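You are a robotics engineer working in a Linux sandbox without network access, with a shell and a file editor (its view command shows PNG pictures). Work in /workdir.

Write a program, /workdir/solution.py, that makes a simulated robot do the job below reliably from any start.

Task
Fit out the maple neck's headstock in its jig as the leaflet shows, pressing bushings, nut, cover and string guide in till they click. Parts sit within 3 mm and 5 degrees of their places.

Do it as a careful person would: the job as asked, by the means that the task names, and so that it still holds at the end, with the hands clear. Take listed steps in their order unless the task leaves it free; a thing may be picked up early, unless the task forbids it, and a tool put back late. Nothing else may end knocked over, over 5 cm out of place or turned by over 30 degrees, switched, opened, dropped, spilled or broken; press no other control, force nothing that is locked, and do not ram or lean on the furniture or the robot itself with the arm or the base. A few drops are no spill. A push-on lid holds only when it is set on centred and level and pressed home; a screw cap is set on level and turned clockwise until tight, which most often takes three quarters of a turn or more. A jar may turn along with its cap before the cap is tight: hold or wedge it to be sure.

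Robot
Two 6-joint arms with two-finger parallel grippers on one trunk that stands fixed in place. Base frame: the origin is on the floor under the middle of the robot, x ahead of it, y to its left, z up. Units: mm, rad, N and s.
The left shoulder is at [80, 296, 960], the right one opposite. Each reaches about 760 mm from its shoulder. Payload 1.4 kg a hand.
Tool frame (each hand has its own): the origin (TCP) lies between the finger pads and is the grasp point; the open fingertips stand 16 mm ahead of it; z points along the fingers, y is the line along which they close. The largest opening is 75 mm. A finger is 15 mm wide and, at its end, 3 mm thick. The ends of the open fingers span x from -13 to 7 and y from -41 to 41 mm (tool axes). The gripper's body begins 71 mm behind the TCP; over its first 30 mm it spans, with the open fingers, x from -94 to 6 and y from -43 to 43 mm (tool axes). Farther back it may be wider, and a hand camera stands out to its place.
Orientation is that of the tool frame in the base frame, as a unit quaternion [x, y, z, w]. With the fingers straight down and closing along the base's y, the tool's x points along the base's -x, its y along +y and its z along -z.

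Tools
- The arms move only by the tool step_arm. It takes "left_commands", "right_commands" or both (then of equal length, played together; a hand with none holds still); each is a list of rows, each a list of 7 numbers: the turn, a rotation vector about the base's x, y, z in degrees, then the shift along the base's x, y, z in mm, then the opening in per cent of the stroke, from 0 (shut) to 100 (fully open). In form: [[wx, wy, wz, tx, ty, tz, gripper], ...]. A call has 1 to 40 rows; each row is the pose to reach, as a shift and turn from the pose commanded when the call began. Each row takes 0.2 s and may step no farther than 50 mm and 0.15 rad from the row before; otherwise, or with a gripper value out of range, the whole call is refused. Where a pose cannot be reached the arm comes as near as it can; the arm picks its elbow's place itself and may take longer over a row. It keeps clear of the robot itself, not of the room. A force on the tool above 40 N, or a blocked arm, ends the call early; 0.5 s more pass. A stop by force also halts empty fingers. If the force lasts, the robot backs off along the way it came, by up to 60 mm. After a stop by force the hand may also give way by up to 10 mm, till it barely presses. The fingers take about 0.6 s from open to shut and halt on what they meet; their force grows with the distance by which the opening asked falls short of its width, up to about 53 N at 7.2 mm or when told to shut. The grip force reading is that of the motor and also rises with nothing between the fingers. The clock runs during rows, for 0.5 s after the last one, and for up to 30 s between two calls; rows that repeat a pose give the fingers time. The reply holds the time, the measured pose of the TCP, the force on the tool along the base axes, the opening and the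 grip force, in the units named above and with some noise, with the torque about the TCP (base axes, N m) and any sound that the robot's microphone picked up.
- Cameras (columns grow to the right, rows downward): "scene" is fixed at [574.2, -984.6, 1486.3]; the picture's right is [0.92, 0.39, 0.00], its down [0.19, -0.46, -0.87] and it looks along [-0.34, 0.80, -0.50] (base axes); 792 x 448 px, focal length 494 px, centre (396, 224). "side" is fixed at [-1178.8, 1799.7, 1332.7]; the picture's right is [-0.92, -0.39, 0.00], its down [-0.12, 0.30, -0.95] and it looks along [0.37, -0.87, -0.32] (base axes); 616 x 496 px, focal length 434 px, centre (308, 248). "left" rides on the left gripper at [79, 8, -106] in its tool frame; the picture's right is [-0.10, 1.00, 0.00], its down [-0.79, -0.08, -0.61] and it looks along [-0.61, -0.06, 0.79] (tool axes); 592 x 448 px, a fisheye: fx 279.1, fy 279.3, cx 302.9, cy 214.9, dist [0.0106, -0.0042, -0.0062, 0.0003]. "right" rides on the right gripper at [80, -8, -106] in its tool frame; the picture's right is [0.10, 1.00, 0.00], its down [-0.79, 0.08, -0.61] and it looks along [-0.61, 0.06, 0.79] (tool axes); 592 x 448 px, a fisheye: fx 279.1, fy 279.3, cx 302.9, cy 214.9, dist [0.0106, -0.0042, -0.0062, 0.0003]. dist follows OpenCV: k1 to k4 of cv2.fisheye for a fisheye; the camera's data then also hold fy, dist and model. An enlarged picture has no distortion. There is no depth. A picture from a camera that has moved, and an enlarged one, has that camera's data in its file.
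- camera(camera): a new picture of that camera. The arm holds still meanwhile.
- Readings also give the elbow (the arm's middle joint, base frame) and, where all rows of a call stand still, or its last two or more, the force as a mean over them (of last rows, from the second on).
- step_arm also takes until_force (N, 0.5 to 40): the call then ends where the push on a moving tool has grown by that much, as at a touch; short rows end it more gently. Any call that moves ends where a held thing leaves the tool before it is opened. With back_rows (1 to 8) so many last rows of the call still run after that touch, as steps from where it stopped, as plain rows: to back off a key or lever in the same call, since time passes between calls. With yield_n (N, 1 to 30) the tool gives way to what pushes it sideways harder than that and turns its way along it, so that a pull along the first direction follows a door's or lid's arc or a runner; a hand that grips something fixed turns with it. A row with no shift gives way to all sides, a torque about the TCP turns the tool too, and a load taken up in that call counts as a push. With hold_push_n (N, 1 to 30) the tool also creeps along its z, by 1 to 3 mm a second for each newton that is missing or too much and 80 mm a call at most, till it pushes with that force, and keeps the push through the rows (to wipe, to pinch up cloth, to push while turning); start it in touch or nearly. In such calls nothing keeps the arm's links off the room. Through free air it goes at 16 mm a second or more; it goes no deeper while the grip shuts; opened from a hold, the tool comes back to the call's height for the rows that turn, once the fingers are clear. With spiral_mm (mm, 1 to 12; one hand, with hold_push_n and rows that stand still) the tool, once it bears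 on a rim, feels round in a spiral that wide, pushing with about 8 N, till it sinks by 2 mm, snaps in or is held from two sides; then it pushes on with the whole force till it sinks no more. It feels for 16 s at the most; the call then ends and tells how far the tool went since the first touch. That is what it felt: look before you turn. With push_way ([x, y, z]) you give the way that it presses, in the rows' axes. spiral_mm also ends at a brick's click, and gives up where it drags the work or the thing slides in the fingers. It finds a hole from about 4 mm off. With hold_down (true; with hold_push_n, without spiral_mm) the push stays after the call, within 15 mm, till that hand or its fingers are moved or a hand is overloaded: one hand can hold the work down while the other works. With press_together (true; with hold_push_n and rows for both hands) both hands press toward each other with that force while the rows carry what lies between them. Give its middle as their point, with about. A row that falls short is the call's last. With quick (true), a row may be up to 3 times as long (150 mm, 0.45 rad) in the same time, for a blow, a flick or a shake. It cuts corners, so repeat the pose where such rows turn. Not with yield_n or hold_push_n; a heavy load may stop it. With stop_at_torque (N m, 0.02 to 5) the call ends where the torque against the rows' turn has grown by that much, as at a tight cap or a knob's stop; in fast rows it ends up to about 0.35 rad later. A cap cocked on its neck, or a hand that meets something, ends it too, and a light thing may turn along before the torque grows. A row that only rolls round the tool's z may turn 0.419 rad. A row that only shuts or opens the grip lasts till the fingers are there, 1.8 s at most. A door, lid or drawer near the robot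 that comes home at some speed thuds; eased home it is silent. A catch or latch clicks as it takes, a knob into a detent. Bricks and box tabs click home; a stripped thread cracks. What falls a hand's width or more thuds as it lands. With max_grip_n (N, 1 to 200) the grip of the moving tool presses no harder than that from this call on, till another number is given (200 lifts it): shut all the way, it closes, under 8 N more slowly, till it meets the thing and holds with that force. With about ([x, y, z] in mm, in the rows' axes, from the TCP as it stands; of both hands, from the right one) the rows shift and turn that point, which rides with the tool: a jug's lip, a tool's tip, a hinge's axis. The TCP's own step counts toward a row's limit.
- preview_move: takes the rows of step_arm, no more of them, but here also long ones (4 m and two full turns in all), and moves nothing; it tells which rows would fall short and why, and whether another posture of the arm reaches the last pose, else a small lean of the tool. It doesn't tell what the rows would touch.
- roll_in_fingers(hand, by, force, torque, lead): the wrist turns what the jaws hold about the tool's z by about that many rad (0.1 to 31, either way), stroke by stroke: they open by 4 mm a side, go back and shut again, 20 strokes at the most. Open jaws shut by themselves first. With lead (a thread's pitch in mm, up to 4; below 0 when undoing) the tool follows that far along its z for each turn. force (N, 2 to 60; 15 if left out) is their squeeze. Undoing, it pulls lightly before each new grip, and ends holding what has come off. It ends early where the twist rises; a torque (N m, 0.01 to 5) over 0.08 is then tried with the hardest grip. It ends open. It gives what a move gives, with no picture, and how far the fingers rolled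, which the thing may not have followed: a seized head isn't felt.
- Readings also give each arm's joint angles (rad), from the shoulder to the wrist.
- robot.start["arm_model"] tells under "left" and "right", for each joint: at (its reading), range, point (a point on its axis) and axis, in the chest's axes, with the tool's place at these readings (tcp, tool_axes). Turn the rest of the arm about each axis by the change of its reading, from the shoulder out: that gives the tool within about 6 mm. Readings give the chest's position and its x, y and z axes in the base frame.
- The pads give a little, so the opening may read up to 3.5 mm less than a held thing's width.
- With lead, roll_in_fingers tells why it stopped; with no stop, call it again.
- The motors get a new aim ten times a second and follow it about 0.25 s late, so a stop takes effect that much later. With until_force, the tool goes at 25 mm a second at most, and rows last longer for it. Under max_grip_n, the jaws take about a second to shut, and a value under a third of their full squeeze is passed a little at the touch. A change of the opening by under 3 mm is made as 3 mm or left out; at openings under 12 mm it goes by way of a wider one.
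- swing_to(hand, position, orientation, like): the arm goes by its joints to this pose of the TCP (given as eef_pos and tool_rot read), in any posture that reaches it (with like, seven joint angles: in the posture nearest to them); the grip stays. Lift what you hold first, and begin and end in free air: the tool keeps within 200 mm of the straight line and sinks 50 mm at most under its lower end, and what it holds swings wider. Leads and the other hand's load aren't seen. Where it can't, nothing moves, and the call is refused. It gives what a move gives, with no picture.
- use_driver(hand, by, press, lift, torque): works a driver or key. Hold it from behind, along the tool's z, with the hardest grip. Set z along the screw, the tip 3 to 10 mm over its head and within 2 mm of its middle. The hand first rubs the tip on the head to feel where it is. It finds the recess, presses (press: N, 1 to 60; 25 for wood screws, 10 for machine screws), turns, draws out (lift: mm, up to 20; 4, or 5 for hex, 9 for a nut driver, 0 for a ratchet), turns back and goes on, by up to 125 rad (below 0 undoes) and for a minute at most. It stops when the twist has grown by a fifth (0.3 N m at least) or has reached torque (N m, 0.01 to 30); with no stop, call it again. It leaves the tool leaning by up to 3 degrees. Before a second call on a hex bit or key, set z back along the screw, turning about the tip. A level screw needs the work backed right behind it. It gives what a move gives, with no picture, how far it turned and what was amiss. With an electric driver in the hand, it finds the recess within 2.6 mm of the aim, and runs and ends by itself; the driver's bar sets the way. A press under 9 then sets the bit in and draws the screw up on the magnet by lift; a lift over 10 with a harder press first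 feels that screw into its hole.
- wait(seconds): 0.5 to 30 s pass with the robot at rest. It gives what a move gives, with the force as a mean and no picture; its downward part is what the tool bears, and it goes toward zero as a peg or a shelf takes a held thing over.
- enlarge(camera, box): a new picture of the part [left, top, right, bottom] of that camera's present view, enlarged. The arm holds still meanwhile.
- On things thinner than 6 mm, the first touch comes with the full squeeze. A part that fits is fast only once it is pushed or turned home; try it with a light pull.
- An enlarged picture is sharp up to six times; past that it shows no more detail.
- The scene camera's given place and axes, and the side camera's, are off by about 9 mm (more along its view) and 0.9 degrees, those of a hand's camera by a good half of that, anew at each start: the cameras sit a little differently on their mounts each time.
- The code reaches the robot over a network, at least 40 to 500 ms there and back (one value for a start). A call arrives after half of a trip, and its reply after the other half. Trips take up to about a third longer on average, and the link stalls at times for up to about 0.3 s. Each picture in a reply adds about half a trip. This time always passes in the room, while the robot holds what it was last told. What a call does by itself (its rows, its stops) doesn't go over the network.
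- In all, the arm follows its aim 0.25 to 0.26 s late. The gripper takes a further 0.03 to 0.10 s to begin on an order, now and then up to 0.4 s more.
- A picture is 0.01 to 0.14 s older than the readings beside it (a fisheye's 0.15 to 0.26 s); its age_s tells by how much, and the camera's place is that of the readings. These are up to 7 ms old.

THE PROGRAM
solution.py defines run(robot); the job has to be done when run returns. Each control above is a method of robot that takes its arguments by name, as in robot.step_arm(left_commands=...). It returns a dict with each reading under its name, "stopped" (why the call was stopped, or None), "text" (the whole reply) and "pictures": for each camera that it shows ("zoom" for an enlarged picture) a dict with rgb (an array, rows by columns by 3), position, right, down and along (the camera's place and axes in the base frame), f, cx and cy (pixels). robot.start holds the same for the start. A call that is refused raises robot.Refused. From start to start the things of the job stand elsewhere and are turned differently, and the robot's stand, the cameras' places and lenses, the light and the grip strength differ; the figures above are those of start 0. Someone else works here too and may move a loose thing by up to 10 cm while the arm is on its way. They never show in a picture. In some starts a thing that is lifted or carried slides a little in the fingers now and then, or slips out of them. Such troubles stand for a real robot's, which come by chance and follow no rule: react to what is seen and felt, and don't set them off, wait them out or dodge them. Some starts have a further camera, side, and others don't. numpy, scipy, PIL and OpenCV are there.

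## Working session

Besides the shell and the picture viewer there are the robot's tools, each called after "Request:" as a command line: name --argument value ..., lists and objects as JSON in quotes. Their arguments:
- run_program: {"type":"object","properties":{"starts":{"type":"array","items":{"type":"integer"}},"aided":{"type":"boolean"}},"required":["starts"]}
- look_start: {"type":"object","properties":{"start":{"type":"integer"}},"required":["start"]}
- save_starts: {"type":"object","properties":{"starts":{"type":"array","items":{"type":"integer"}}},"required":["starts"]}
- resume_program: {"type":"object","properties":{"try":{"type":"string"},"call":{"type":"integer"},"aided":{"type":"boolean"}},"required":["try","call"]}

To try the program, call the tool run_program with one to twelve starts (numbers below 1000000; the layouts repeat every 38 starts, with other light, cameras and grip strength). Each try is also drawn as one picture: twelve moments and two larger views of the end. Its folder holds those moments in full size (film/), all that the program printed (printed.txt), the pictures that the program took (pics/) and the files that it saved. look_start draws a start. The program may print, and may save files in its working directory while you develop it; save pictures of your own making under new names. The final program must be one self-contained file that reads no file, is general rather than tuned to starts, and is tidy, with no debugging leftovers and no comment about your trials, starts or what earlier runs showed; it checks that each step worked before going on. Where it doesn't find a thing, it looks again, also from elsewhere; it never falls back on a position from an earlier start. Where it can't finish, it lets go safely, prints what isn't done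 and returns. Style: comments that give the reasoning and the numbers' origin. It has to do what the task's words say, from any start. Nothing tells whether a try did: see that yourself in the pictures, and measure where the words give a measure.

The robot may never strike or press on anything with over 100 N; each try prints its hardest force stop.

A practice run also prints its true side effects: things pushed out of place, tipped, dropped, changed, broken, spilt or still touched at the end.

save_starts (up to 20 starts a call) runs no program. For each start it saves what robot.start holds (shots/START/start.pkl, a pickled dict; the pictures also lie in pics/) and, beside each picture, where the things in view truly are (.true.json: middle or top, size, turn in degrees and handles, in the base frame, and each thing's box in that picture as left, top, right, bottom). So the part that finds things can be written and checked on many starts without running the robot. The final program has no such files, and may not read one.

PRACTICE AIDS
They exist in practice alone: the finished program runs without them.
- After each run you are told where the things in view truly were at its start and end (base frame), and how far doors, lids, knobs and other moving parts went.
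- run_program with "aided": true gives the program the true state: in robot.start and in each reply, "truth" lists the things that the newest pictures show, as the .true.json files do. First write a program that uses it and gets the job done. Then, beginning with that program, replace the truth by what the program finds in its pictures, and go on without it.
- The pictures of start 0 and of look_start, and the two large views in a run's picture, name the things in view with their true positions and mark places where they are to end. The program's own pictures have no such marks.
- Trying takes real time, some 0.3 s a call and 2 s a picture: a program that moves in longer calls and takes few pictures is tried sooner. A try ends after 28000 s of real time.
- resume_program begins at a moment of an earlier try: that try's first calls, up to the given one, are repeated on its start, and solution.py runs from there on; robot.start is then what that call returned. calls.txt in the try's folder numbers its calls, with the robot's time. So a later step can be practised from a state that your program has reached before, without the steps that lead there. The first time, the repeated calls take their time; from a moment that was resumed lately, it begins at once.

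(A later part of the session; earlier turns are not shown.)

```bash
cd /workdir/dev; cat src/e_world.py src/f_job.py
```

```text
# --------------------------------------------------------------------------- things and their grips

TILTS, YAWS = np.arange(-50, 51, 5), np.arange(0, 360, 15)  # the grips that are considered, in degrees
ANY_WAY, EITHER_WAY, ONE_WAY = range(24), (0, 12), (0,)  # as indices into YAWS


def around(point, radius):
    """The corners of an octahedron, to tell a camera which space to take in."""
    return np.asarray(point) + radius * np.vstack([np.eye(3), -np.eye(3)])


def turned(T, point, angles):
    """T turned about the vertical through `point`, by each of the angles (degrees)."""
    return [shift(*point) @ spin(z=angle) @ shift(*-np.asarray(point)) @ T for angle in angles]


def pinch(height, tips, tilt, yaw, lean=0.0):
    """The tool's pose that pinches the z axis at `height`, with the fingers' lowest edge at `tips`."""
    sine, cosine = np.sin(np.radians(tilt)), np.cos(np.radians(tilt))
    end, back, front = FINGER[0][:3]
    x = (back + front) / 2 + 4 * sine  # a tilted pad holds a flat thing near its lower corner
    z = end - (height - tips - max((front - x) * sine, (back - x) * sine)) / cosine
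    return hand_at((0, 0, height), tilt, yaw, lean) @ shift(-x, 0, -z)


@functools.lru_cache(16)
def hand_points(opening):
    """Points on the hand in the tool's frame: fingers, palm, wrist motor and camera."""
    sections = np.array(FINGER)
    points = [*itertools.product((-94, -45, 8), (-48, 0, 48), [-60]), *itertools.product([-130], (-45, 45), [-180]),
              *around((86, 0, -115), 20)]
    for z in (14.3, 7, -2, -12.4, -28, -46.7, -72):
        x0, x1, y0, y1 = (np.interp(-z, -sections[:, 0], column) for column in sections.T[1:])
        points += [(x, side * (opening / 2 + y), z) for x in np.linspace(x0, x1, 4) for y in (y0 - 4, y1) for side in (-1, 1)]
    return np.array(points)


class Kind:
    """A kind of loose part.

    tone, size: its colour and breadth (mm), for spotting it from afar.
    width, height, tips: it is pinched where it is `width` wide, at `height`, the fingers reaching down to `tips`.
    grips: the yaws at which the fingers may close on it. turns: those by which it may sit turned in its place.
    entry: how far it goes into its hole. over: how far above its seat it is clear of everything.
    press: the opening of the fingers that press it home; None if it needs no pressing.
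    """

    def __init__(self, name, shape, tone, size, width, height, tips, grips, turns, entry, over, press):
        self.name, self.shape, self.tone, self.size, self.width = name, shape, tone, size, width
        self.height, self.tips, self.turns, self.entry, self.over, self.press = height, tips, turns, entry, over, press
        self.opening, self.top = width + 10, shape.points[:, 2].max()
        self.radius = norm(shape.points - (0, 0, height / 2)).max()
        self.grasps = np.array([[pinch(height, tips, tilt, yaw) for yaw in YAWS] for tilt in TILTS])
        self.barred = np.where(np.isin(range(len(YAWS)), grips), 0, np.inf)
        self.round = turns is ANY_WAY


HEADS = Kind('machine head', HEAD, GOLD, 31, 5.8, 28, 20, ANY_WAY, ONE_WAY, 5.0, 5.0, None)
BUSHINGS = Kind('bushing', BUSHING, GOLD, 31, 14.2, 8.5, 4.0, ANY_WAY, ANY_WAY, 6.4, 19.4, 8.5)
NUTS = Kind('nut', NUT, WHITE, 21, 6.0, 8.5, 5.0, EITHER_WAY, ONE_WAY, 5.5, 5.5, 0.0)
COVERS = Kind('truss rod cover', COVER, BLACK, 45, 30.0, 9.2, 6.0, EITHER_WAY, ONE_WAY, 7.3, 7.3, 0.0)
GUIDES = Kind('string guide', GUIDE, STEEL, 21, 12.0, 15.5, 11.0, ANY_WAY, ANY_WAY, 8.0, 8.0, 0.0)


class Thing:
    """A shape at pose T. A loose part also has a kind, and has no pose while it is lost."""

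    def __init__(self, shape, T=None, kind=None):
        self.shape, self.T, self.kind = shape, T, kind
        self.done = False

    def points(self):
        return carry(self.T, self.shape.points)


class Landmark(Thing):
    """A thing that lies level on the bench and whose pose is part of the calibration."""

    def __init__(self, calibration, shape, T):
        self.calibration, self.shape, self.name = calibration, shape, len(calibration.value)
        self.anchor = shift(T[0, 3], T[1, 3], BENCH) @ spin(z=yaw_of(T))
        calibration.add(self.name, np.zeros(6), (100, 100, 0.4, 0.0005, 0.001, 0.3))

    @property
    def T(self):
        return self.anchor @ nudge(self.calibration.value[self.name])

    def sighted(self, view, fit):
        """Feed a fit to the calibration. Gives how far off it stays, in standard deviations."""
        seen = inv(view.T) @ fit.T
        # What the arm's model leaves out: about 0.3 mm and 1.5 mrad at the fingertips.
        tips = inv(fit.T) @ view.tool
        spread = np.array([six_of(tips @ nudge(row) @ inv(tips)) for row in np.diag([0.3] * 3 + [0.0015] * 3)])
        covariance = np.linalg.inv(fit.info + np.diag([1e-4] * 3 + [1] * 3)) + spread.T @ spread
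        return self.calibration.observe([view.arm.side, self.name],
                                        functools.partial(self.miss, view.arm, view.state, seen), covariance)

    def miss(self, arm, state, seen):
        return six_of(inv(arm.camera(state) @ seen) @ self.T)


class Bench:
    """What is known to be where."""

    def __init__(self):
        self.neck = self.jig = self.rack = None
        self.parts = [Thing(kind.shape, kind=kind) for kind in [HEADS] * 6 + [BUSHINGS] * 6 + [NUTS, COVERS, GUIDES]]

    def all_of(self, kind):
        return [part for part in self.parts if part.kind is kind]

    def things(self, skip=None):
        return [thing for thing in [self.neck, self.jig, self.rack, *self.parts]
                if thing is not None and thing is not skip and thing.T is not None]

    @staticmethod
    def beside(points, T, body):
        """How far the points lie outside the footprint of a body at pose T (below 0: inside)."""
        ways = ring(0, 0, 0, 1, 16) @ spin(z=yaw_of(T))[:3, :3].T
        return (points @ ways.T - (carry(T, body) @ ways.T).max(0)).max(-1)

    def ground(self, place):
        """The height of the broad surface at a place: bench, rack, jig or neck."""
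        return max([BENCH] + [carry(thing.T, body)[:, 2].max() for thing in self.things() if thing.shape.bulk
                              and thing not in self.parts for body in thing.shape.bulk
                              if np.ptp(body[:, 0]) > 10 and self.beside(place, thing.T, body) < 0])

    def clearance(self, points, skip=None):
        """How clear the points are of everything: 1 stands for 6 mm beside a thing or 3 mm above it."""
        clear = (points[..., 2] - BENCH) / 3
        middle = points.reshape(-1, 3).mean(0)
        for thing in self.things(skip):
            for body in thing.shape.bulk:
                if self.beside(middle, thing.T, body) < 300:
                    above = (points[..., 2] - carry(thing.T, body)[:, 2].max()) / 3
                    low = above < 1
                    clear[low] = np.minimum(clear[low], np.maximum(above[low], self.beside(points[low], thing.T, body) / 6))
        return clear

    def mask(self, view, skip=None):
        """Rule out what the hand and the known parts (but one) hide in a view."""
        hide_fingers(view)
        for part in self.parts:
            if part is not skip and part.T is not None and norm(part.T[:3, 3] - view.T[:3, 3]) < 700:
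                view.cover(part.shape, part.T, 1.0, self.ground(part.T[:3, 3]))
        return view

    def free_spots(self):
        """Places on the bare bench, between its front edge and the jig, where a part can be set down."""
        spots = carry(self.jig.T, list(itertools.product(range(-215, -80, 25), range(-130, 400, 25), [0])))
        room = np.min([self.beside(spots, thing.T, body) for thing in self.things() for body in thing.shape.bulk], 0)
        return spots[room > min(50, room.max() - 5)]


def locate(shape, view, T, point, reach, swing, heights=(0,)):
    """Find a flat landmark near pose T: within `reach` mm at `point`, and `swing` degrees."""
    guesses = []
    for height in heights:
        poses = turned(raised(T, height), point, np.linspace(-swing, swing, 2 * int(swing / 1.5) + 1))
        guesses.append(search(shape, view, poses, reach, 1.5 if reach > 30 else 1.0))
    fits = [Fit(shape, [view], guess, (10, 10, 10, 0.06, 0.06, 0.06), 3.5 if len(heights) > 1 else 2.0, frame=shift(*point))
            for guess, _ in sorted(guesses, key=lambda guess: -guess[1])[:2]]
    return max(fits, key=lambda fit: fit.support)


def recognise(kind, view, poses, reach, floor):
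    """The fit of a part that stands within `reach` mm of one of the poses, as high up as they do."""
    guess, _ = search(kind.shape, view, poses, reach, 0.6, floor)
    level, eye = carry(guess, kind.shape.points)[:, 2].min(), view.T[:3, 3]
    roll = 0.001 if kind.round else 0.1
    fit = Fit(kind.shape, [view], guess, (3, 3, 1, 0.1, 0.1, roll), 2.0, floor)
    # One picture tells the direction of a part well and its distance badly, so it is slid along
    # the line of sight till it rests on its ground. A slight lean is taken for noise.
    T = fit.T
    leaning = lean_of(T) > 5
    if not leaning:
        middle = shift(z=kind.height / 2)
        T = shift(*(T @ middle)[:3, 3]) @ spin(z=yaw_of(T)) @ inv(middle)
    ray = T[:3, 3] - eye
    T = shift(*ray * (level - carry(T, kind.shape.points)[:, 2].min()) / ray[2]) @ T
    lean = 0.05 if leaning else 0.003
    return Fit(kind.shape, [view], T, (2, 2, 0.1, lean, lean, roll), 1.0, floor, frame=shift(*T[:3, 3]))


def vantage(arm, point, back, tilt=5, yaw=0):
    """A pose in reach, as near as can be to the one asked, that shows the point clear of the fingers."""
    grid = np.array(list(itertools.product(range(0, 55, 5), range(-90, 91, 10))))
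    aside = shift(0.325 * (106 + back) - 79, 0, -back)  # the point lies 18 degrees off the fingers' direction
    poses = np.array([hand_at(point, *angles) @ aside for angles in grid])
    cost = np.where(arm.room(poses) > 0.1, np.abs(grid - (tilt, yaw)) @ (1, 0.3), np.inf)
    if np.isinf(cost.min()):
        raise Failure(f'the {arm.side} arm cannot look at {np.round(point)}')
    return poses[cost.argmin()]


# --------------------------------------------------------------------------- choosing grips

CRUISE = BENCH + 72  # the tallest things in the way are the posts in the jig, 56 mm high


def grip_costs(bench, arm, part, T):
    """For each of the kind's grips, how awkward it is with the part at T; inf where it is impossible."""
    tools = T @ part.kind.grasps
    room = np.minimum(arm.room(tools), arm.room(raised(tools, max(0, CRUISE - T[2, 3]) + 10)))
    clear = np.zeros(room.shape)
    if room.max() > 0.04:
        reached = tools[room > 0.04]
        points = hand_points(part.kind.opening) @ np.swapaxes(reached[:, :3, :3], 1, 2) + reached[:, None, :3, 3]
        clear[room > 0.04] = bench.clearance(points, part).min(1)
    tilt = np.degrees(np.arcsin(-tools[..., 2, 0]))  # a level camera judges distance badly
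    lean = np.degrees(np.arcsin(tools[..., 2, 1]))
    facing = np.cross(tools[..., :3, 1], (0, 0, 1))[..., :2] @ unit(T[:2, 3] - arm.pivots[0, :2])  # 1: straight out
    cost = (3 * np.maximum(0, 1 - room / 0.25) ** 2 + 3 * np.maximum(0, 1 - clear) ** 2
            + ((tilt - 5) / 40) ** 2 + (lean / 25) ** 2 + 0.15 * (1 - facing))
    return np.where((clear > 0.15) & (tools[..., 2, 2] < -0.5), cost, np.inf)


def match(take, put, turns):
    """The cheapest grip that serves at both ends of a move: its cost, the part's turn, its index."""
    total = take + np.array([np.roll(put, -turn, 1) for turn in turns])
    turn, *index = np.unravel_index(total.argmin(), total.shape)
    return total.min(), turns[turn], tuple(index)


def next_move(bench, arms, part, seat):
    """The next move that takes a part toward its seat: cost, arm, grasp, goal, and whether that is the seat.

    Only the first arm reaches the seats. A part that it can't bring there in one go is first
    set down on the bench, by either arm, where and how it suits.
    """
    kind, first = part.kind, arms[0]
    take = {arm: grip_costs(bench, arm, part, part.T) + kind.barred for arm in arms}
    end = grip_costs(bench, first, part, raised(seat, 3 + max(0, kind.entry - kind.tips))) + kind.barred
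    cost, turn, index = match(take[first], end, kind.turns)
    moves = [(cost, first, kind.grasps[index], seat @ spin(z=YAWS[turn]), True)]
    detour = 1.2  # the cost of handling it twice
    if cost > detour + end.min() and kind is not GUIDES:  # the guide doesn't stand on its pin
        spots = bench.free_spots()
        for arm in (arm for arm in arms if take[arm].min() < np.inf):
            reach = np.max([np.abs(norm(spots[:, :2] - a.pivots[0, :2]) - 380) for a in (first, arm)], 0)
            for spot in spots[np.argsort(reach + 0.1 * norm(spots - part.T[:3, 3]))[:6:3]]:
                there = {a: grip_costs(bench, a, part, shift(*spot)) for a in {first, arm}}
                for turn in ANY_WAY:
                    onward = match(np.roll(there[first], -turn, 1) + kind.barred, end, kind.turns)[0]
                    cost, _, index = match(take[arm], there[arm], [turn])
                    moves.append((cost + onward + detour, arm, kind.grasps[index], shift(*spot) @ spin(z=YAWS[turn]), False))
    return min(moves, key=lambda move: move[0])

# --------------------------------------------------------------------------- finding things

class Eyes:
    """Calibrates the arms and keeps the picture of the bench up to date."""

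    # Views (tilt, yaw, distance) that differ enough to tell an arm's errors apart.
    ROUND = ((25, -40, 90), (0, 50, 80), (30, 0, 70), (15, 80, 80), (10, -80, 80))

    def __init__(self, robot):
        self.calibration, self.bench = Calibration(), Bench()
        self.arms = self.right, self.left = [Arm(robot, side, self.calibration) for side in ('right', 'left')]
        self.busy = None

    @staticmethod
    def rest_pose(arm):
        return hand_at((300, np.sign(arm.pivots[0, 1]) * 400, 950))

    def go(self, arm, goal, hang=18.0):
        """Take the hand to a pose, over everything on the bench; `hang` mm hang below its TCP."""
        if self.busy not in (None, arm):
            self.busy.travel(self.rest_pose(self.busy), CRUISE + 18)
        self.busy = arm
        arm.travel(goal, CRUISE + hang)

    def find(self, arm, shape, guess, point, reach, swing):
        """Make a landmark of the shape, whose `point` is within about `reach` mm of where `guess` puts it."""
        for aside in ((0, 0), (0, 90), (-60, -90), (80, 0), (60, 180), (60, -180)):
            T = shift(*aside) @ guess
            self.go(arm, vantage(arm, carry(T, point), 200, 10))
            view = self.bench.mask(hide_fingers(arm.look(), 8))
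            T, _ = search(shape, view, turned(T, carry(T, point), np.arange(-swing, swing + 1, 1.5)), reach, 2.0)
            place = carry(T, point)
            try:
                self.go(arm, vantage(arm, place, 150))
            except Failure:
                continue
            view = self.bench.mask(hide_fingers(arm.look(around(place, 120)), 8))
            fit = locate(shape, view, T, place, 40, 6, range(-24, 25, 8))
            print('find', s6(fit.T), fit.support, fit.count)  # DEV
            if fit.support > 0.68 and fit.count > 100:
                landmark = Landmark(self.calibration, shape, fit.T)
                landmark.sighted(view, fit)
                return landmark
        raise Failure('a thing that the job needs is not to be found')

    def sight(self, arm, landmark, point, tilt, yaw, back, shape=None, doubt=15):
        """Improve the calibration by one more view of a landmark, which may seem `doubt` mm off."""
        place = carry(landmark.T, point)
        self.go(arm, vantage(arm, place, back, tilt, yaw))
        view = self.bench.mask(hide_fingers(arm.look(around(place, 65 + doubt)), 8))
        fit = locate(shape or landmark.shape, view, landmark.T, place, doubt, 3 if doubt < 30 else 6,
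                     (0,) if doubt < 30 else range(-24, 25, 8))
        good = fit.support > 0.68 and fit.count > 60
        off = carry(fit.T, point) - place  # DEV
        chi = landmark.sighted(view, fit) if good else -1
        print('sight', arm.side, point, tilt, yaw, off, '%.2f %d chi %.1f' % (fit.support, fit.count, chi))  # DEV
        return good

    def calibrate(self):
        bench, right, left = self.bench, self.right, self.left
        for arm in self.arms:
            arm.swing(arm.angles(self.rest_pose(arm)))
        bench.neck = self.find(right, NECK, shift(350, -250, BENCH), (0, 20, HEADSTOCK), 220, 12)
        for view, y in zip(self.ROUND, (20, 20, 80, 100, 20)):
            self.sight(right, bench.neck, (0, y, HEADSTOCK), *view)
        bench.jig = self.find(right, JIG, shift(*carry(bench.neck.T, (200, 0, 0))), (0, 0, PLATE), 180, 6)
        for view in ((35, -35, 80), (30, 40, 80), (30, 0, 50), (10, 0, 70)):
            self.sight(right, bench.jig, (0, 0, PLATE), *view)
        self.sight_fingers(right, (-130, 0, 0))
        self.sight(left, bench.neck, (0, 500, FRETBOARD), 5, 0, 150, doubt=45)
        for view, y in zip(self.ROUND, (500, 480, 430, 400, 480)):
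            self.sight(left, bench.neck, (0, y, FRETBOARD), *view)
        self.sight(left, bench.neck, (0, 260, FRETBOARD), 20, -40, 80)
        self.sight_fingers(left, (-160, 400, 0))
        for view in ((15, 0, 90), (30, -30, 80)):
            self.sight(left, bench.jig, (0, 538, 42), *view, shape=CRADLE)
        bench.rack = Landmark(self.calibration, RACK, bench.jig.T @ RACK_BY_JIG)
        if not any([self.sight(left, bench.rack, (0, y, RACK_TOP), 5, 0, 110, doubt=6) for y in (210, -55)]):
            bench.rack = self.find(left, RACK, bench.rack.T, (0, 80, RACK_TOP), 120, 6)

    def sight_fingers(self, arm, place):
        """Sight the fingertips against the bench, near a place given in the jig's frame."""
        for step in range(5):
            self.go(arm, hand_at(raised(self.bench.jig.T @ shift(*place), 130)[:3, 3] + (-25 * step, 30 * step, 0), 5))
            fit = arm.sight_fingers()
            print('fingers', s6(fit.T), fit.support)  # DEV
            if fit.support > 0.6:
                return
        raise Failure(f'the {arm.side} camera does not make out its fingers')

    def examine(self, arm, part, poses, reach):
        """Look for the part within `reach` mm of the poses. If it is there, it gets its new pose."""
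        kind, place = part.kind, poses[0][:3, 3]
        view = self.bench.mask(arm.look(around(place + (0, 0, kind.height / 2), kind.radius + reach)), part)
        return self.read(view, part, poses, reach)

    def read(self, view, part, poses, reach):
        fit = recognise(part.kind, view, poses, reach, self.bench.ground(poses[0][:3, 3]) + 0.7)
        print('   see', part.kind.name, s6(fit.T), '%.2f %d' % (fit.support, fit.count))  # DEV
        if fit.support > 0.6 and fit.count > 40:
            part.T = fit.T
            return True
        return False

    def lost(self, kind):
        return [part for part in self.bench.all_of(kind) if part.T is None]

    def scan(self, arm, centre, kind, reach=220):
        """From high up, zoom in on each spot near `centre` that has the kind's colour."""
        bench = self.bench
        self.go(arm, vantage(arm, centre, 220))
        view = bench.mask(arm.look())
        places = spots(view, centre + (0, 0, 12), reach, kind.tone, kind.size)
        print('scan', arm.side, centre, len(places))  # DEV
        for place in places[:12]:
            if not self.lost(kind):
                return
            if all(norm(part.T[:3, 3] - place) > 22 for part in bench.parts if part.T is not None):
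                T = shift(*place[:2], bench.ground(place))
                self.examine(arm, self.lost(kind)[0], turned(T, place, [0] if kind.round else range(0, 360, 10)), 20)

    def hunt(self, kind, near):
        """Search the bench for the lost parts of a kind, beginning near a place."""
        grid = carry(self.bench.jig.T, list(itertools.product((-110, -210, 20), (-60, 140, 320, 500), [0])))
        for centre in [near, *sorted(grid, key=lambda centre: norm(centre - near))]:
            if not self.lost(kind):
                return
            arm = min(self.arms, key=lambda arm: norm(centre - arm.pivots[0]))
            self.scan(arm, np.r_[centre[:2], BENCH], kind)

    def survey(self):
        """Find all the parts: those of the rack at their places there, the machine heads on the bench."""
        bench, left = self.bench, self.left
        places = [(NUTS, -78, RACK_TOP), (GUIDES, -42, 4), (COVERS, 0, 8)] + [(BUSHINGS, y, RACK_TOP) for _, y in PINS]
        for first in range(0, len(places), 3):
            self.go(left, vantage(left, carry(bench.rack.T, (0, places[first + 1][1], RACK_TOP)), 90))
            for kind, y, z in places[first:first + 3]:
                T = bench.rack.T @ shift(0, y, z)
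                self.examine(left, self.lost(kind)[0], turned(T, T[:3, 3], [0] if kind.round else range(-15, 16, 5)), 18)
        self.hunt(HEADS, carry(bench.jig.T, (-100, 40, 0)))
```

```bash
cd /workdir/dev; cat src/g_hands.py log.py x6.py x7.py; cat lib.py
```

```text
# --------------------------------------------------------------------------- handling

class Hands(Eyes):
    """Picks parts up and puts them down."""

    def pick(self, arm, part, grasp):
        """Take a part. Gives its pose in the tool's frame, or None if it lies otherwise than was thought."""
        kind, thought = part.kind, part.T
        arm.opening = kind.opening
        self.go(arm, raised(part.T @ grasp, kind.top - kind.tips + 25))
        if not self.examine(arm, part, turned(part.T, part.T[:3, 3], [0] if kind.round else (0, -8, 8)), 10):
            part.T = None
            raise Failure(f'the {kind.name} is no longer where it was')
        moved = gap(thought, part.T)
        if norm(moved[:3]) > 4 or norm(moved[3:]) > 0.1:
            return None
        goal, point = part.T @ grasp, carry(inv(grasp), (0, 0, kind.height))
        above = raised(goal, kind.top - kind.tips + 3)
        arm.move(above, 12)
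        arm.settle(above, point, 1.2, 2.0)
        arm.move(goal, 6)
        arm.settle(goal, point, 0.9, 0.6)
        miss = carry(inv(arm.tool()) @ goal, point) - point
        arm.grip(0)
        print('   grip', miss, arm.width)  # DEV
        self.check_hold(arm, part)
        arm.move(raised(arm.tool(), 12), 4)
        return shift(miss[0], 0, miss[2]) @ inv(grasp)  # closing has centred it between the fingers

    @staticmethod
    def check_hold(arm, part):
        if not -3.5 < arm.width - part.kind.width < 1.0:  # the pads give
            raise Failure(f'the {part.kind.name} is not in the fingers')

    def regard(self, arm, part, held, base):
        """See how the part sits in the fingers and, in the same picture, where the base is."""
        kind = part.kind
        view = self.bench.mask(arm.look(around(carry(arm.tool() @ held, (0, 0, kind.height / 2)), 45)), part)
        frame = view.tool @ shift(*carry(held, (0, 0, kind.height)))
        fit = Fit(kind.shape, [view], view.tool @ held, (1.5, 0.4, 0.7, 0.02, 0.06, 0.06), 2.0, frame=frame)
        print('   held', s6(inv(view.tool @ held) @ fit.T), '%.2f %d' % (fit.support, fit.count))  # DEV
        if fit.support > 0.5:
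            held = inv(view.tool) @ fit.T
        view.cover(kind.shape, view.tool @ held)
        local = Fit(base.shape, [view], base.T, (1.5, 1.5, 0.4, 0.004, 0.004, 0.005), 1.5)
        print('   base', s6(inv(base.T) @ local.T), '%.2f %d' % (local.support, local.count))  # DEV
        return held, local.T if local.support > 0.5 else base.T

    def carry_to(self, arm, part, held, goal):
        part.T = None
        self.go(arm, goal @ inv(held), max(18, -(arm.tool()[:3, :3] @ held[:3, 3])[2]))
        self.check_hold(arm, part)

    def let_go(self, arm, part, held):
        """Open the fingers round a part that stands, and back off upward."""
        kind = part.kind
        arm.ease()
        part.T = arm.tool() @ held
        arm.grip(kind.opening)
        arm.move(raised(arm.tool(), kind.top - kind.tips + 25), 8)

    def set_down(self, arm, part, held, goal):
        self.carry_to(arm, part, held, raised(goal, 8))
        arm.settle(raised(goal, 3) @ inv(held), held[:3, 3], 3.0, 1.5)
        arm.run(arm.bearing_down(held[:3, 3], 2.0, drop=4.0))
        self.let_go(arm, part, held)
        part.T = shift(*part.T[:2, 3], goal[2, 3]) @ spin(z=yaw_of(part.T))

    def insert(self, arm, part, held, base, goal):
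        kind = part.kind
        seat = inv(base.T) @ goal
        self.carry_to(arm, part, held, raised(goal, kind.over + 8))
        held, local = self.regard(arm, part, held, base)
        goal, point = local @ seat, held[:3, 3]
        if kind.over > kind.entry:
            arm.settle(raised(goal, kind.over + 3) @ inv(held), point, 0.5, 2.0)
        for offset in [(0, 0), (0, 0), *ring(0, 0, 0, 0.9, 6)[:, :2]]:
            rim = shift(*offset, kind.entry) @ goal @ inv(held)
            arm.move(raised(rim, 3), 5)
            arm.settle(rim, point, 0.3, 1.5, drop=3.0)
            before = s6(inv(goal) @ arm.tool() @ held)  # DEV
            arm.run(arm.bearing_down(point, 4.0, drop=3.0 + kind.entry))
            self.check_hold(arm, part)
            height = (inv(goal) @ arm.tool() @ held)[2, 3]
            print('   tap', np.array(offset), before, s6(inv(goal) @ arm.tool() @ held), arm.reply['right_mean force'])  # DEV
            if height < kind.entry - 2.5:
                break
        self.let_go(arm, part, held)

    def standing_out(self, arm, part, seat):
        """How far the part stands out of its seat; None if it is not there."""
        kind = part.kind
        view = self.bench.mask(arm.look(around(seat[:3, 3] + (0, 0, kind.height / 2), 45)), part)
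        floor = seat[2, 3] + kind.entry + 0.7
        fits = [Fit(kind.shape, [view], raised(seat, z), (0.5, 0.5, 3, 0.03, 0.03, 0.001 if kind.round else 0.04), 2.0, floor)
                for z in np.arange(0, kind.entry + 2, 2.5)]
        fit = max(fits, key=lambda fit: fit.support)
        print('   seated', s6(inv(seat) @ fit.T), '%.2f %d' % (fit.support, fit.count))  # DEV
        if fit.support > 0.55:
            part.T = fit.T
            return fit.T[2, 3] - seat[2, 3]

# ======================= development only
import pickle as _pk, time as _time
_LOG={'calls':[],'views':[],'notes':[]}
class _Rec:
    def __init__(s,r): s._r=r;s.start=r.start;s.Refused=r.Refused;s.n=0
    def __getattr__(s,name):
        def f(**kw):
            s.n+=1;_LOG['n']=s.n
            try: r=getattr(s._r,name)(**kw)
            except Exception as e:
                _LOG['calls'].append((name,kw,{'error':str(e)}));raise
            _LOG['calls'].append((name,kw,{k:(v if k!='pictures' else {c:{a:b for a,b in p.items() if a!='rgb'} for c,p in v.items()}) for k,v in r.items()}))
            if name=='step_arm' and _LOG.get('talk',1):
                t=[l for l in r['text'].split('\n') if not l.startswith(('time_s','left_','right_','chest ','left joints','right joints','left joint','right joint'))]
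                if t: print('   #%d'%s.n,' | '.join(t)[:400])
            return r
        return f
_look=Arm.look
def _look2(self,*a,**k):
    v=_look(self,*a,**k);v.n=_LOG['n']
    _LOG['views'].append(dict(n=v.n,side=self.side,T=v.T,tool=v.tool,width=v.width,state=v.state,lens={a:b for a,b in v.lens.items() if a!='rgb'}))
    return v
Arm.look=_look2
_Fit=Fit.__init__
def _Fit2(self,shape,views,T,*a,**k):
    _Fit(self,shape,views,T,*a,**k)
    name=[n for n,s in globals().items() if s is shape]
    _LOG['notes'].append(dict(kind='fit',shape=name[0] if name else '?',views=[getattr(v,'n',0) for v in views],T0=T,T=self.T,support=self.support,count=self.count,a=a,k=k))
Fit.__init__=_Fit2
_run_arms=run_arms
def run_arms(plans,**k):
    before={a:(a.q.copy(),a.q_aim.copy()) for a in plans}
    try: return _run_arms(plans,**k)
    finally:
        import sys
        for a in plans: _LOG['notes'].append(dict(kind='run',n=_LOG['n'],side=a.side,who=[sys._getframe(i).f_code.co_name for i in (1,2,3)],q0=before[a][0],aim0=before[a][1],aims=np.array(plans[a]),q=a.q.copy(),tool=a.tool(),J=a.forward(a.q)[1],k=k))
np.set_printoptions(precision=2,suppress=True,linewidth=200)
def s6(T): s=six_of(T);return np.r_[s[:3],np.degrees(s[3:])]
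class _P(_pk.Pickler):
    def persistent_id(s,o):
        if isinstance(o,_Rec): return 'robot'
        if isinstance(o,(type,Shape)) or type(o).__name__ in ('function','Kind'):
            for n,g in globals().items():
                if g is o: return n
def checkpoint(obj,name):
    with open('ck_%s.pkl'%name,'wb') as f: _P(f).dump(obj)
    print('== checkpoint',name,'call',_LOG['n'])
def restore(robot,path):
    class U(_pk.Unpickler):
        def persistent_load(s,n): return robot if n=='robot' else globals()[n]
    return U(open(path,'rb')).load()
_run=run
def run(robot):
    t0=_time.time();rec=_Rec(robot)
    try: _run(rec)
    finally:
        _LOG['start']={k:(v if k!='pictures' else {c:{a:b for a,b in p.items() if a!='rgb'} for c,p in v.items()}) for k,v in robot.start.items()}
        _pk.dump(_LOG,open('log.pkl','wb'));print('calls',rec.n,'pics',len(_LOG['views']),'real %.0f s cpu %.0f s'%(_time.time()-t0,_time.process_time()))

def run(robot):
    e=Hands(robot);e.calibrate();e.survey();b=e.bench
    print('jig',s6(e.bench.jig.T),'rack in jig',s6(inv(e.bench.jig.T)@e.bench.rack.T))
    checkpoint(e,'survey')
    for x,y in HOLES[::-1]:
        seat=b.jig.T@shift(x,y,POCKET)@spin(z=0 if x>0 else 180)
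        loose=[p for p in b.all_of(HEADS) if not p.done and p.T is not None]
        part=min(loose,key=lambda p:next_move(b,e.arms,p,seat)[0])
        for k in range(4):
            cost,arm,grasp,goal,last=next_move(b,e.arms,part,seat)
            print('move',s6(part.T),'cost %.2f'%cost,arm.side,s6(goal),last,'tilt %.0f'%lean_of(grasp@spin(y=180)))
            held=e.pick(arm,part,grasp)
            if held is None: continue
            if last:
                e.insert(arm,part,held,b.jig,goal);e.standing_out(arm,part,seat);part.done=True;break
            e.set_down(arm,part,held,goal)
    checkpoint(e,'heads')

def run(robot):
    _LOG['talk']=0
    A=Arm(robot,'right',Calibration());A.swing(A.angles(hand_at((520,-250,850),10)))
    q0=A.q_aim.copy();E=np.eye(6)/1000
    def go(tag,q,n=2):
        A.run([q]*n);print(tag,((q-q0)*1e3).round(0),((A.q-q0)*1e3).round(1))
    for k in range(5): go('still',q0)
    for k in range(12): go('roll',q0+E[5]*2*(-1)**k)
    for j,st in ((2,5),(3,5),(4,5),(1,6)):
        for k in [*range(1,9),*range(7,-9,-1),*range(-7,1)]: go('j%d'%j,q0+E[j]*st*k)
import sys,glob,pickle,os,json,time
from PIL import Image,ImageDraw
for _f in sorted(glob.glob('/workdir/dev/src/*.py')): exec(compile(open(_f).read(),_f,'exec'))
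np.set_printoptions(precision=2,suppress=True,linewidth=170)
def overlay(view,items,text='',floor=-1e9,out=None):
    a=np.array(view.lens['rgb']);a=np.where(view.clear[...,None]>0,a,(a*0.6+[0,0,70]).astype('u1'))
    im=Image.fromarray(a.astype('u1'));d=ImageDraw.Draw(im)
    for k,(sh,T) in enumerate(items):
        for u in view.edges(sh,T,floor)[2]: d.rectangle([u[0],u[1],u[0]+1,u[1]+1],fill=['red','lime','cyan','magenta'][k%4])
    d.text((3,3),text,fill='red')
    return im
def sheet(ims,cols,out='v/a.png',scale=1):
    w=max(i.width for i in ims);h=max(i.height for i in ims);M=Image.new('RGB',(w*cols,h*((len(ims)+cols-1)//cols)))
    for k,i in enumerate(ims): M.paste(i,(k%cols*w,k//cols*h))
    if scale!=1: M=M.resize((int(M.width*scale),int(M.height*scale)),Image.LANCZOS)
    M.save(out)
def sfm_views():
    st,V,X=pickle.load(open('/workdir/dev/sfm3.pkl','rb'));Q,t,s=pickle.load(open('/workdir/dev/align.pkl','rb'))
    for v in V:
        T=np.eye(4);T[:3,3]=s*Q@v['P']+t;T[:3,:3]=Q@v['Rt'];v['T']=T
    return st,V
def camT(c):
    T=np.eye(4);T[:3,:3]=Rotation.from_matrix(np.array([c['right'],c['down'],c['along']]).T).as_matrix();T[:3,3]=c['position'];return T
def show6(T): s=six_of(T);return np.r_[s[:3],np.degrees(s[3:])]
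from scipy.optimize import least_squares
from scipy.spatial import cKDTree
def measure(build,p0,views,fixed=(),reaches=(1.5,1,.6,.4,.3),floor=-1e9,quiet=False,sig=None):
    """build(p) -> list of (shape,T) or per-view list via callable; refines parameters"""
    names=[k for k in p0 if k not in fixed];x=np.array([p0[k] for k in names],float);x00=x.copy()
    P=lambda x:type('P',(),{**p0,**dict(zip(names,x))})
    def contours(x):
        items=build(P(x));out=[]
        for i,v in enumerate(views):
            it=items(i) if callable(items) else items
            e=[(v.edges(sh,T,floor),T) for sh,T in it]
            out.append((np.vstack([a[2] for a,T in e]),np.vstack([a[3] for a,T in e]),np.vstack([a[1] for a,T in e]),np.concatenate([v.lens['f']/carry(inv(v.T)@T,a[0])[:,2] for a,T in e])))
        return out
    for rg in reaches:
        M=[]
        for v,(px,n,tone,sc) in zip(views,contours(x)):
            if len(px)<3: M.append(None);continue
            d,s=find_edges(v,px,n,tone,np.maximum(rg*sc,2));ok=s>0.06
            M.append((px[ok]+d[ok,None]*n[ok],px[ok],n[ok],sc[ok]))
        def res(x):
            r=[]
            for m,(px,n,tone,sc) in zip(M,contours(x)):
                if m is None or not len(m[0]): continue
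                j=cKDTree(np.c_[px,n*8]).query(np.c_[m[1],m[2]*8])[1]
                nn=unit(n[j]+m[2]);r.append(((m[0]-px[j])*nn).sum(1)/m[3]*np.minimum(1,m[3]/5))
            return np.concatenate(r)
        r0=res(x);J=np.array([np.clip((res(x+0.05*e)-res(x-0.05*e))/0.1,-30,30) for e in np.eye(len(x))]).T;dx=np.zeros(len(x))
        for _ in range(10):
            w=1/(1+((r0+J@dx)/(rg/3))**2)**2;H=J.T@(J*w[:,None])+0.05*np.eye(len(x));dx=-np.linalg.solve(H,J.T@(r0*w)+0.05*(x-x00))
        x=x+dx
    sd=np.sqrt(np.diag(np.linalg.inv(H)))*0.15
    if not quiet: print(len(r0),'pts med %.3f'%np.median(np.abs(r0+J@dx)),' '.join('%s=%.2f%s'%(k,v,'(%.1f)'%s if s>0.1 else '') for k,v,s in zip(names,x,sd)))
    return P(x)
def crop(view,items,P,mm,out=440,floor=-1e9,text=''):
    u=view.project(np.array(P,float));h=mm*view.lens['f']/norm(view.T[:3,3]-P)
    im=Image.fromarray(view.lens['rgb']).transform((out,out),Image.EXTENT,(u[0]-h+.5,u[1]-h+.5,u[0]+h+.5,u[1]+h+.5),Image.BICUBIC);d=ImageDraw.Draw(im)
    for k,(sh,T) in enumerate(items):
        for q in (view.edges(sh,T,floor)[2]-u+h)*out/2/h: d.rectangle([q[0]-.5,q[1]-.5,q[0]+.5,q[1]+.5],fill=['red','lime','cyan','magenta'][k%4])
    d.text((2,2),text,fill='red');return im
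class Run:
    def __init__(s,n):
        s.dir=n if os.path.isdir(str(n)) else sorted(glob.glob('/workdir/runs/%03d_*'%int(n)))[0]
        s.log=pickle.load(open(s.dir+'/log.pkl','rb'))
        fs=[f for f in sorted(glob.glob(s.dir+'/pics/*.png'),key=lambda f:int(os.path.basename(f).split('_')[0])) if not os.path.basename(f).startswith('000_')]
        s.info={v['n']:v for v in s.log['views']};s.files={}
        k=max(0,len(fs)-len(s.log['views']))
        for v in s.log['views']:
            if k<len(fs): s.files[v['n']]=fs[k];k+=1
    def view(s,n,hide=None):
        v=s.info[n];w=View(dict(v['lens'],rgb=np.array(Image.open(s.files[n]).convert('RGB'))),v['T']);w.tool=v['tool'];w.width=v['width'];w.n=n;w.side=v['side'];w.state=v['state']
        if hide is not None: hide_fingers(w,hide)
        return w
    def fits(s,lo=0,hi=1e9): return [f for f in s.log['notes'] if f['kind']=='fit' and lo<=f['views'][-1]<=hi]
    def show(s,lo,hi,cols=4,scale=.75,hide=1.5,out='v/a.png'):
        ims=[]
        for n in s.info:
            if lo<=n<=hi:
                fs=[f for f in s.fits(n,n) if f['shape']!='?']
                best={}
                for f in fs: best[f['shape'],tuple((f['T'][:2,3]/15).round())]=f
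                ims.append(overlay(s.view(n,hide),[(globals()[f['shape']],f['T']) for f in best.values()],'%d '%n+' '.join('%s %.2f/%d'%(f['shape'],f['support'],f['count']) for f in best.values())))
        sheet(ims,cols,out,scale)
```

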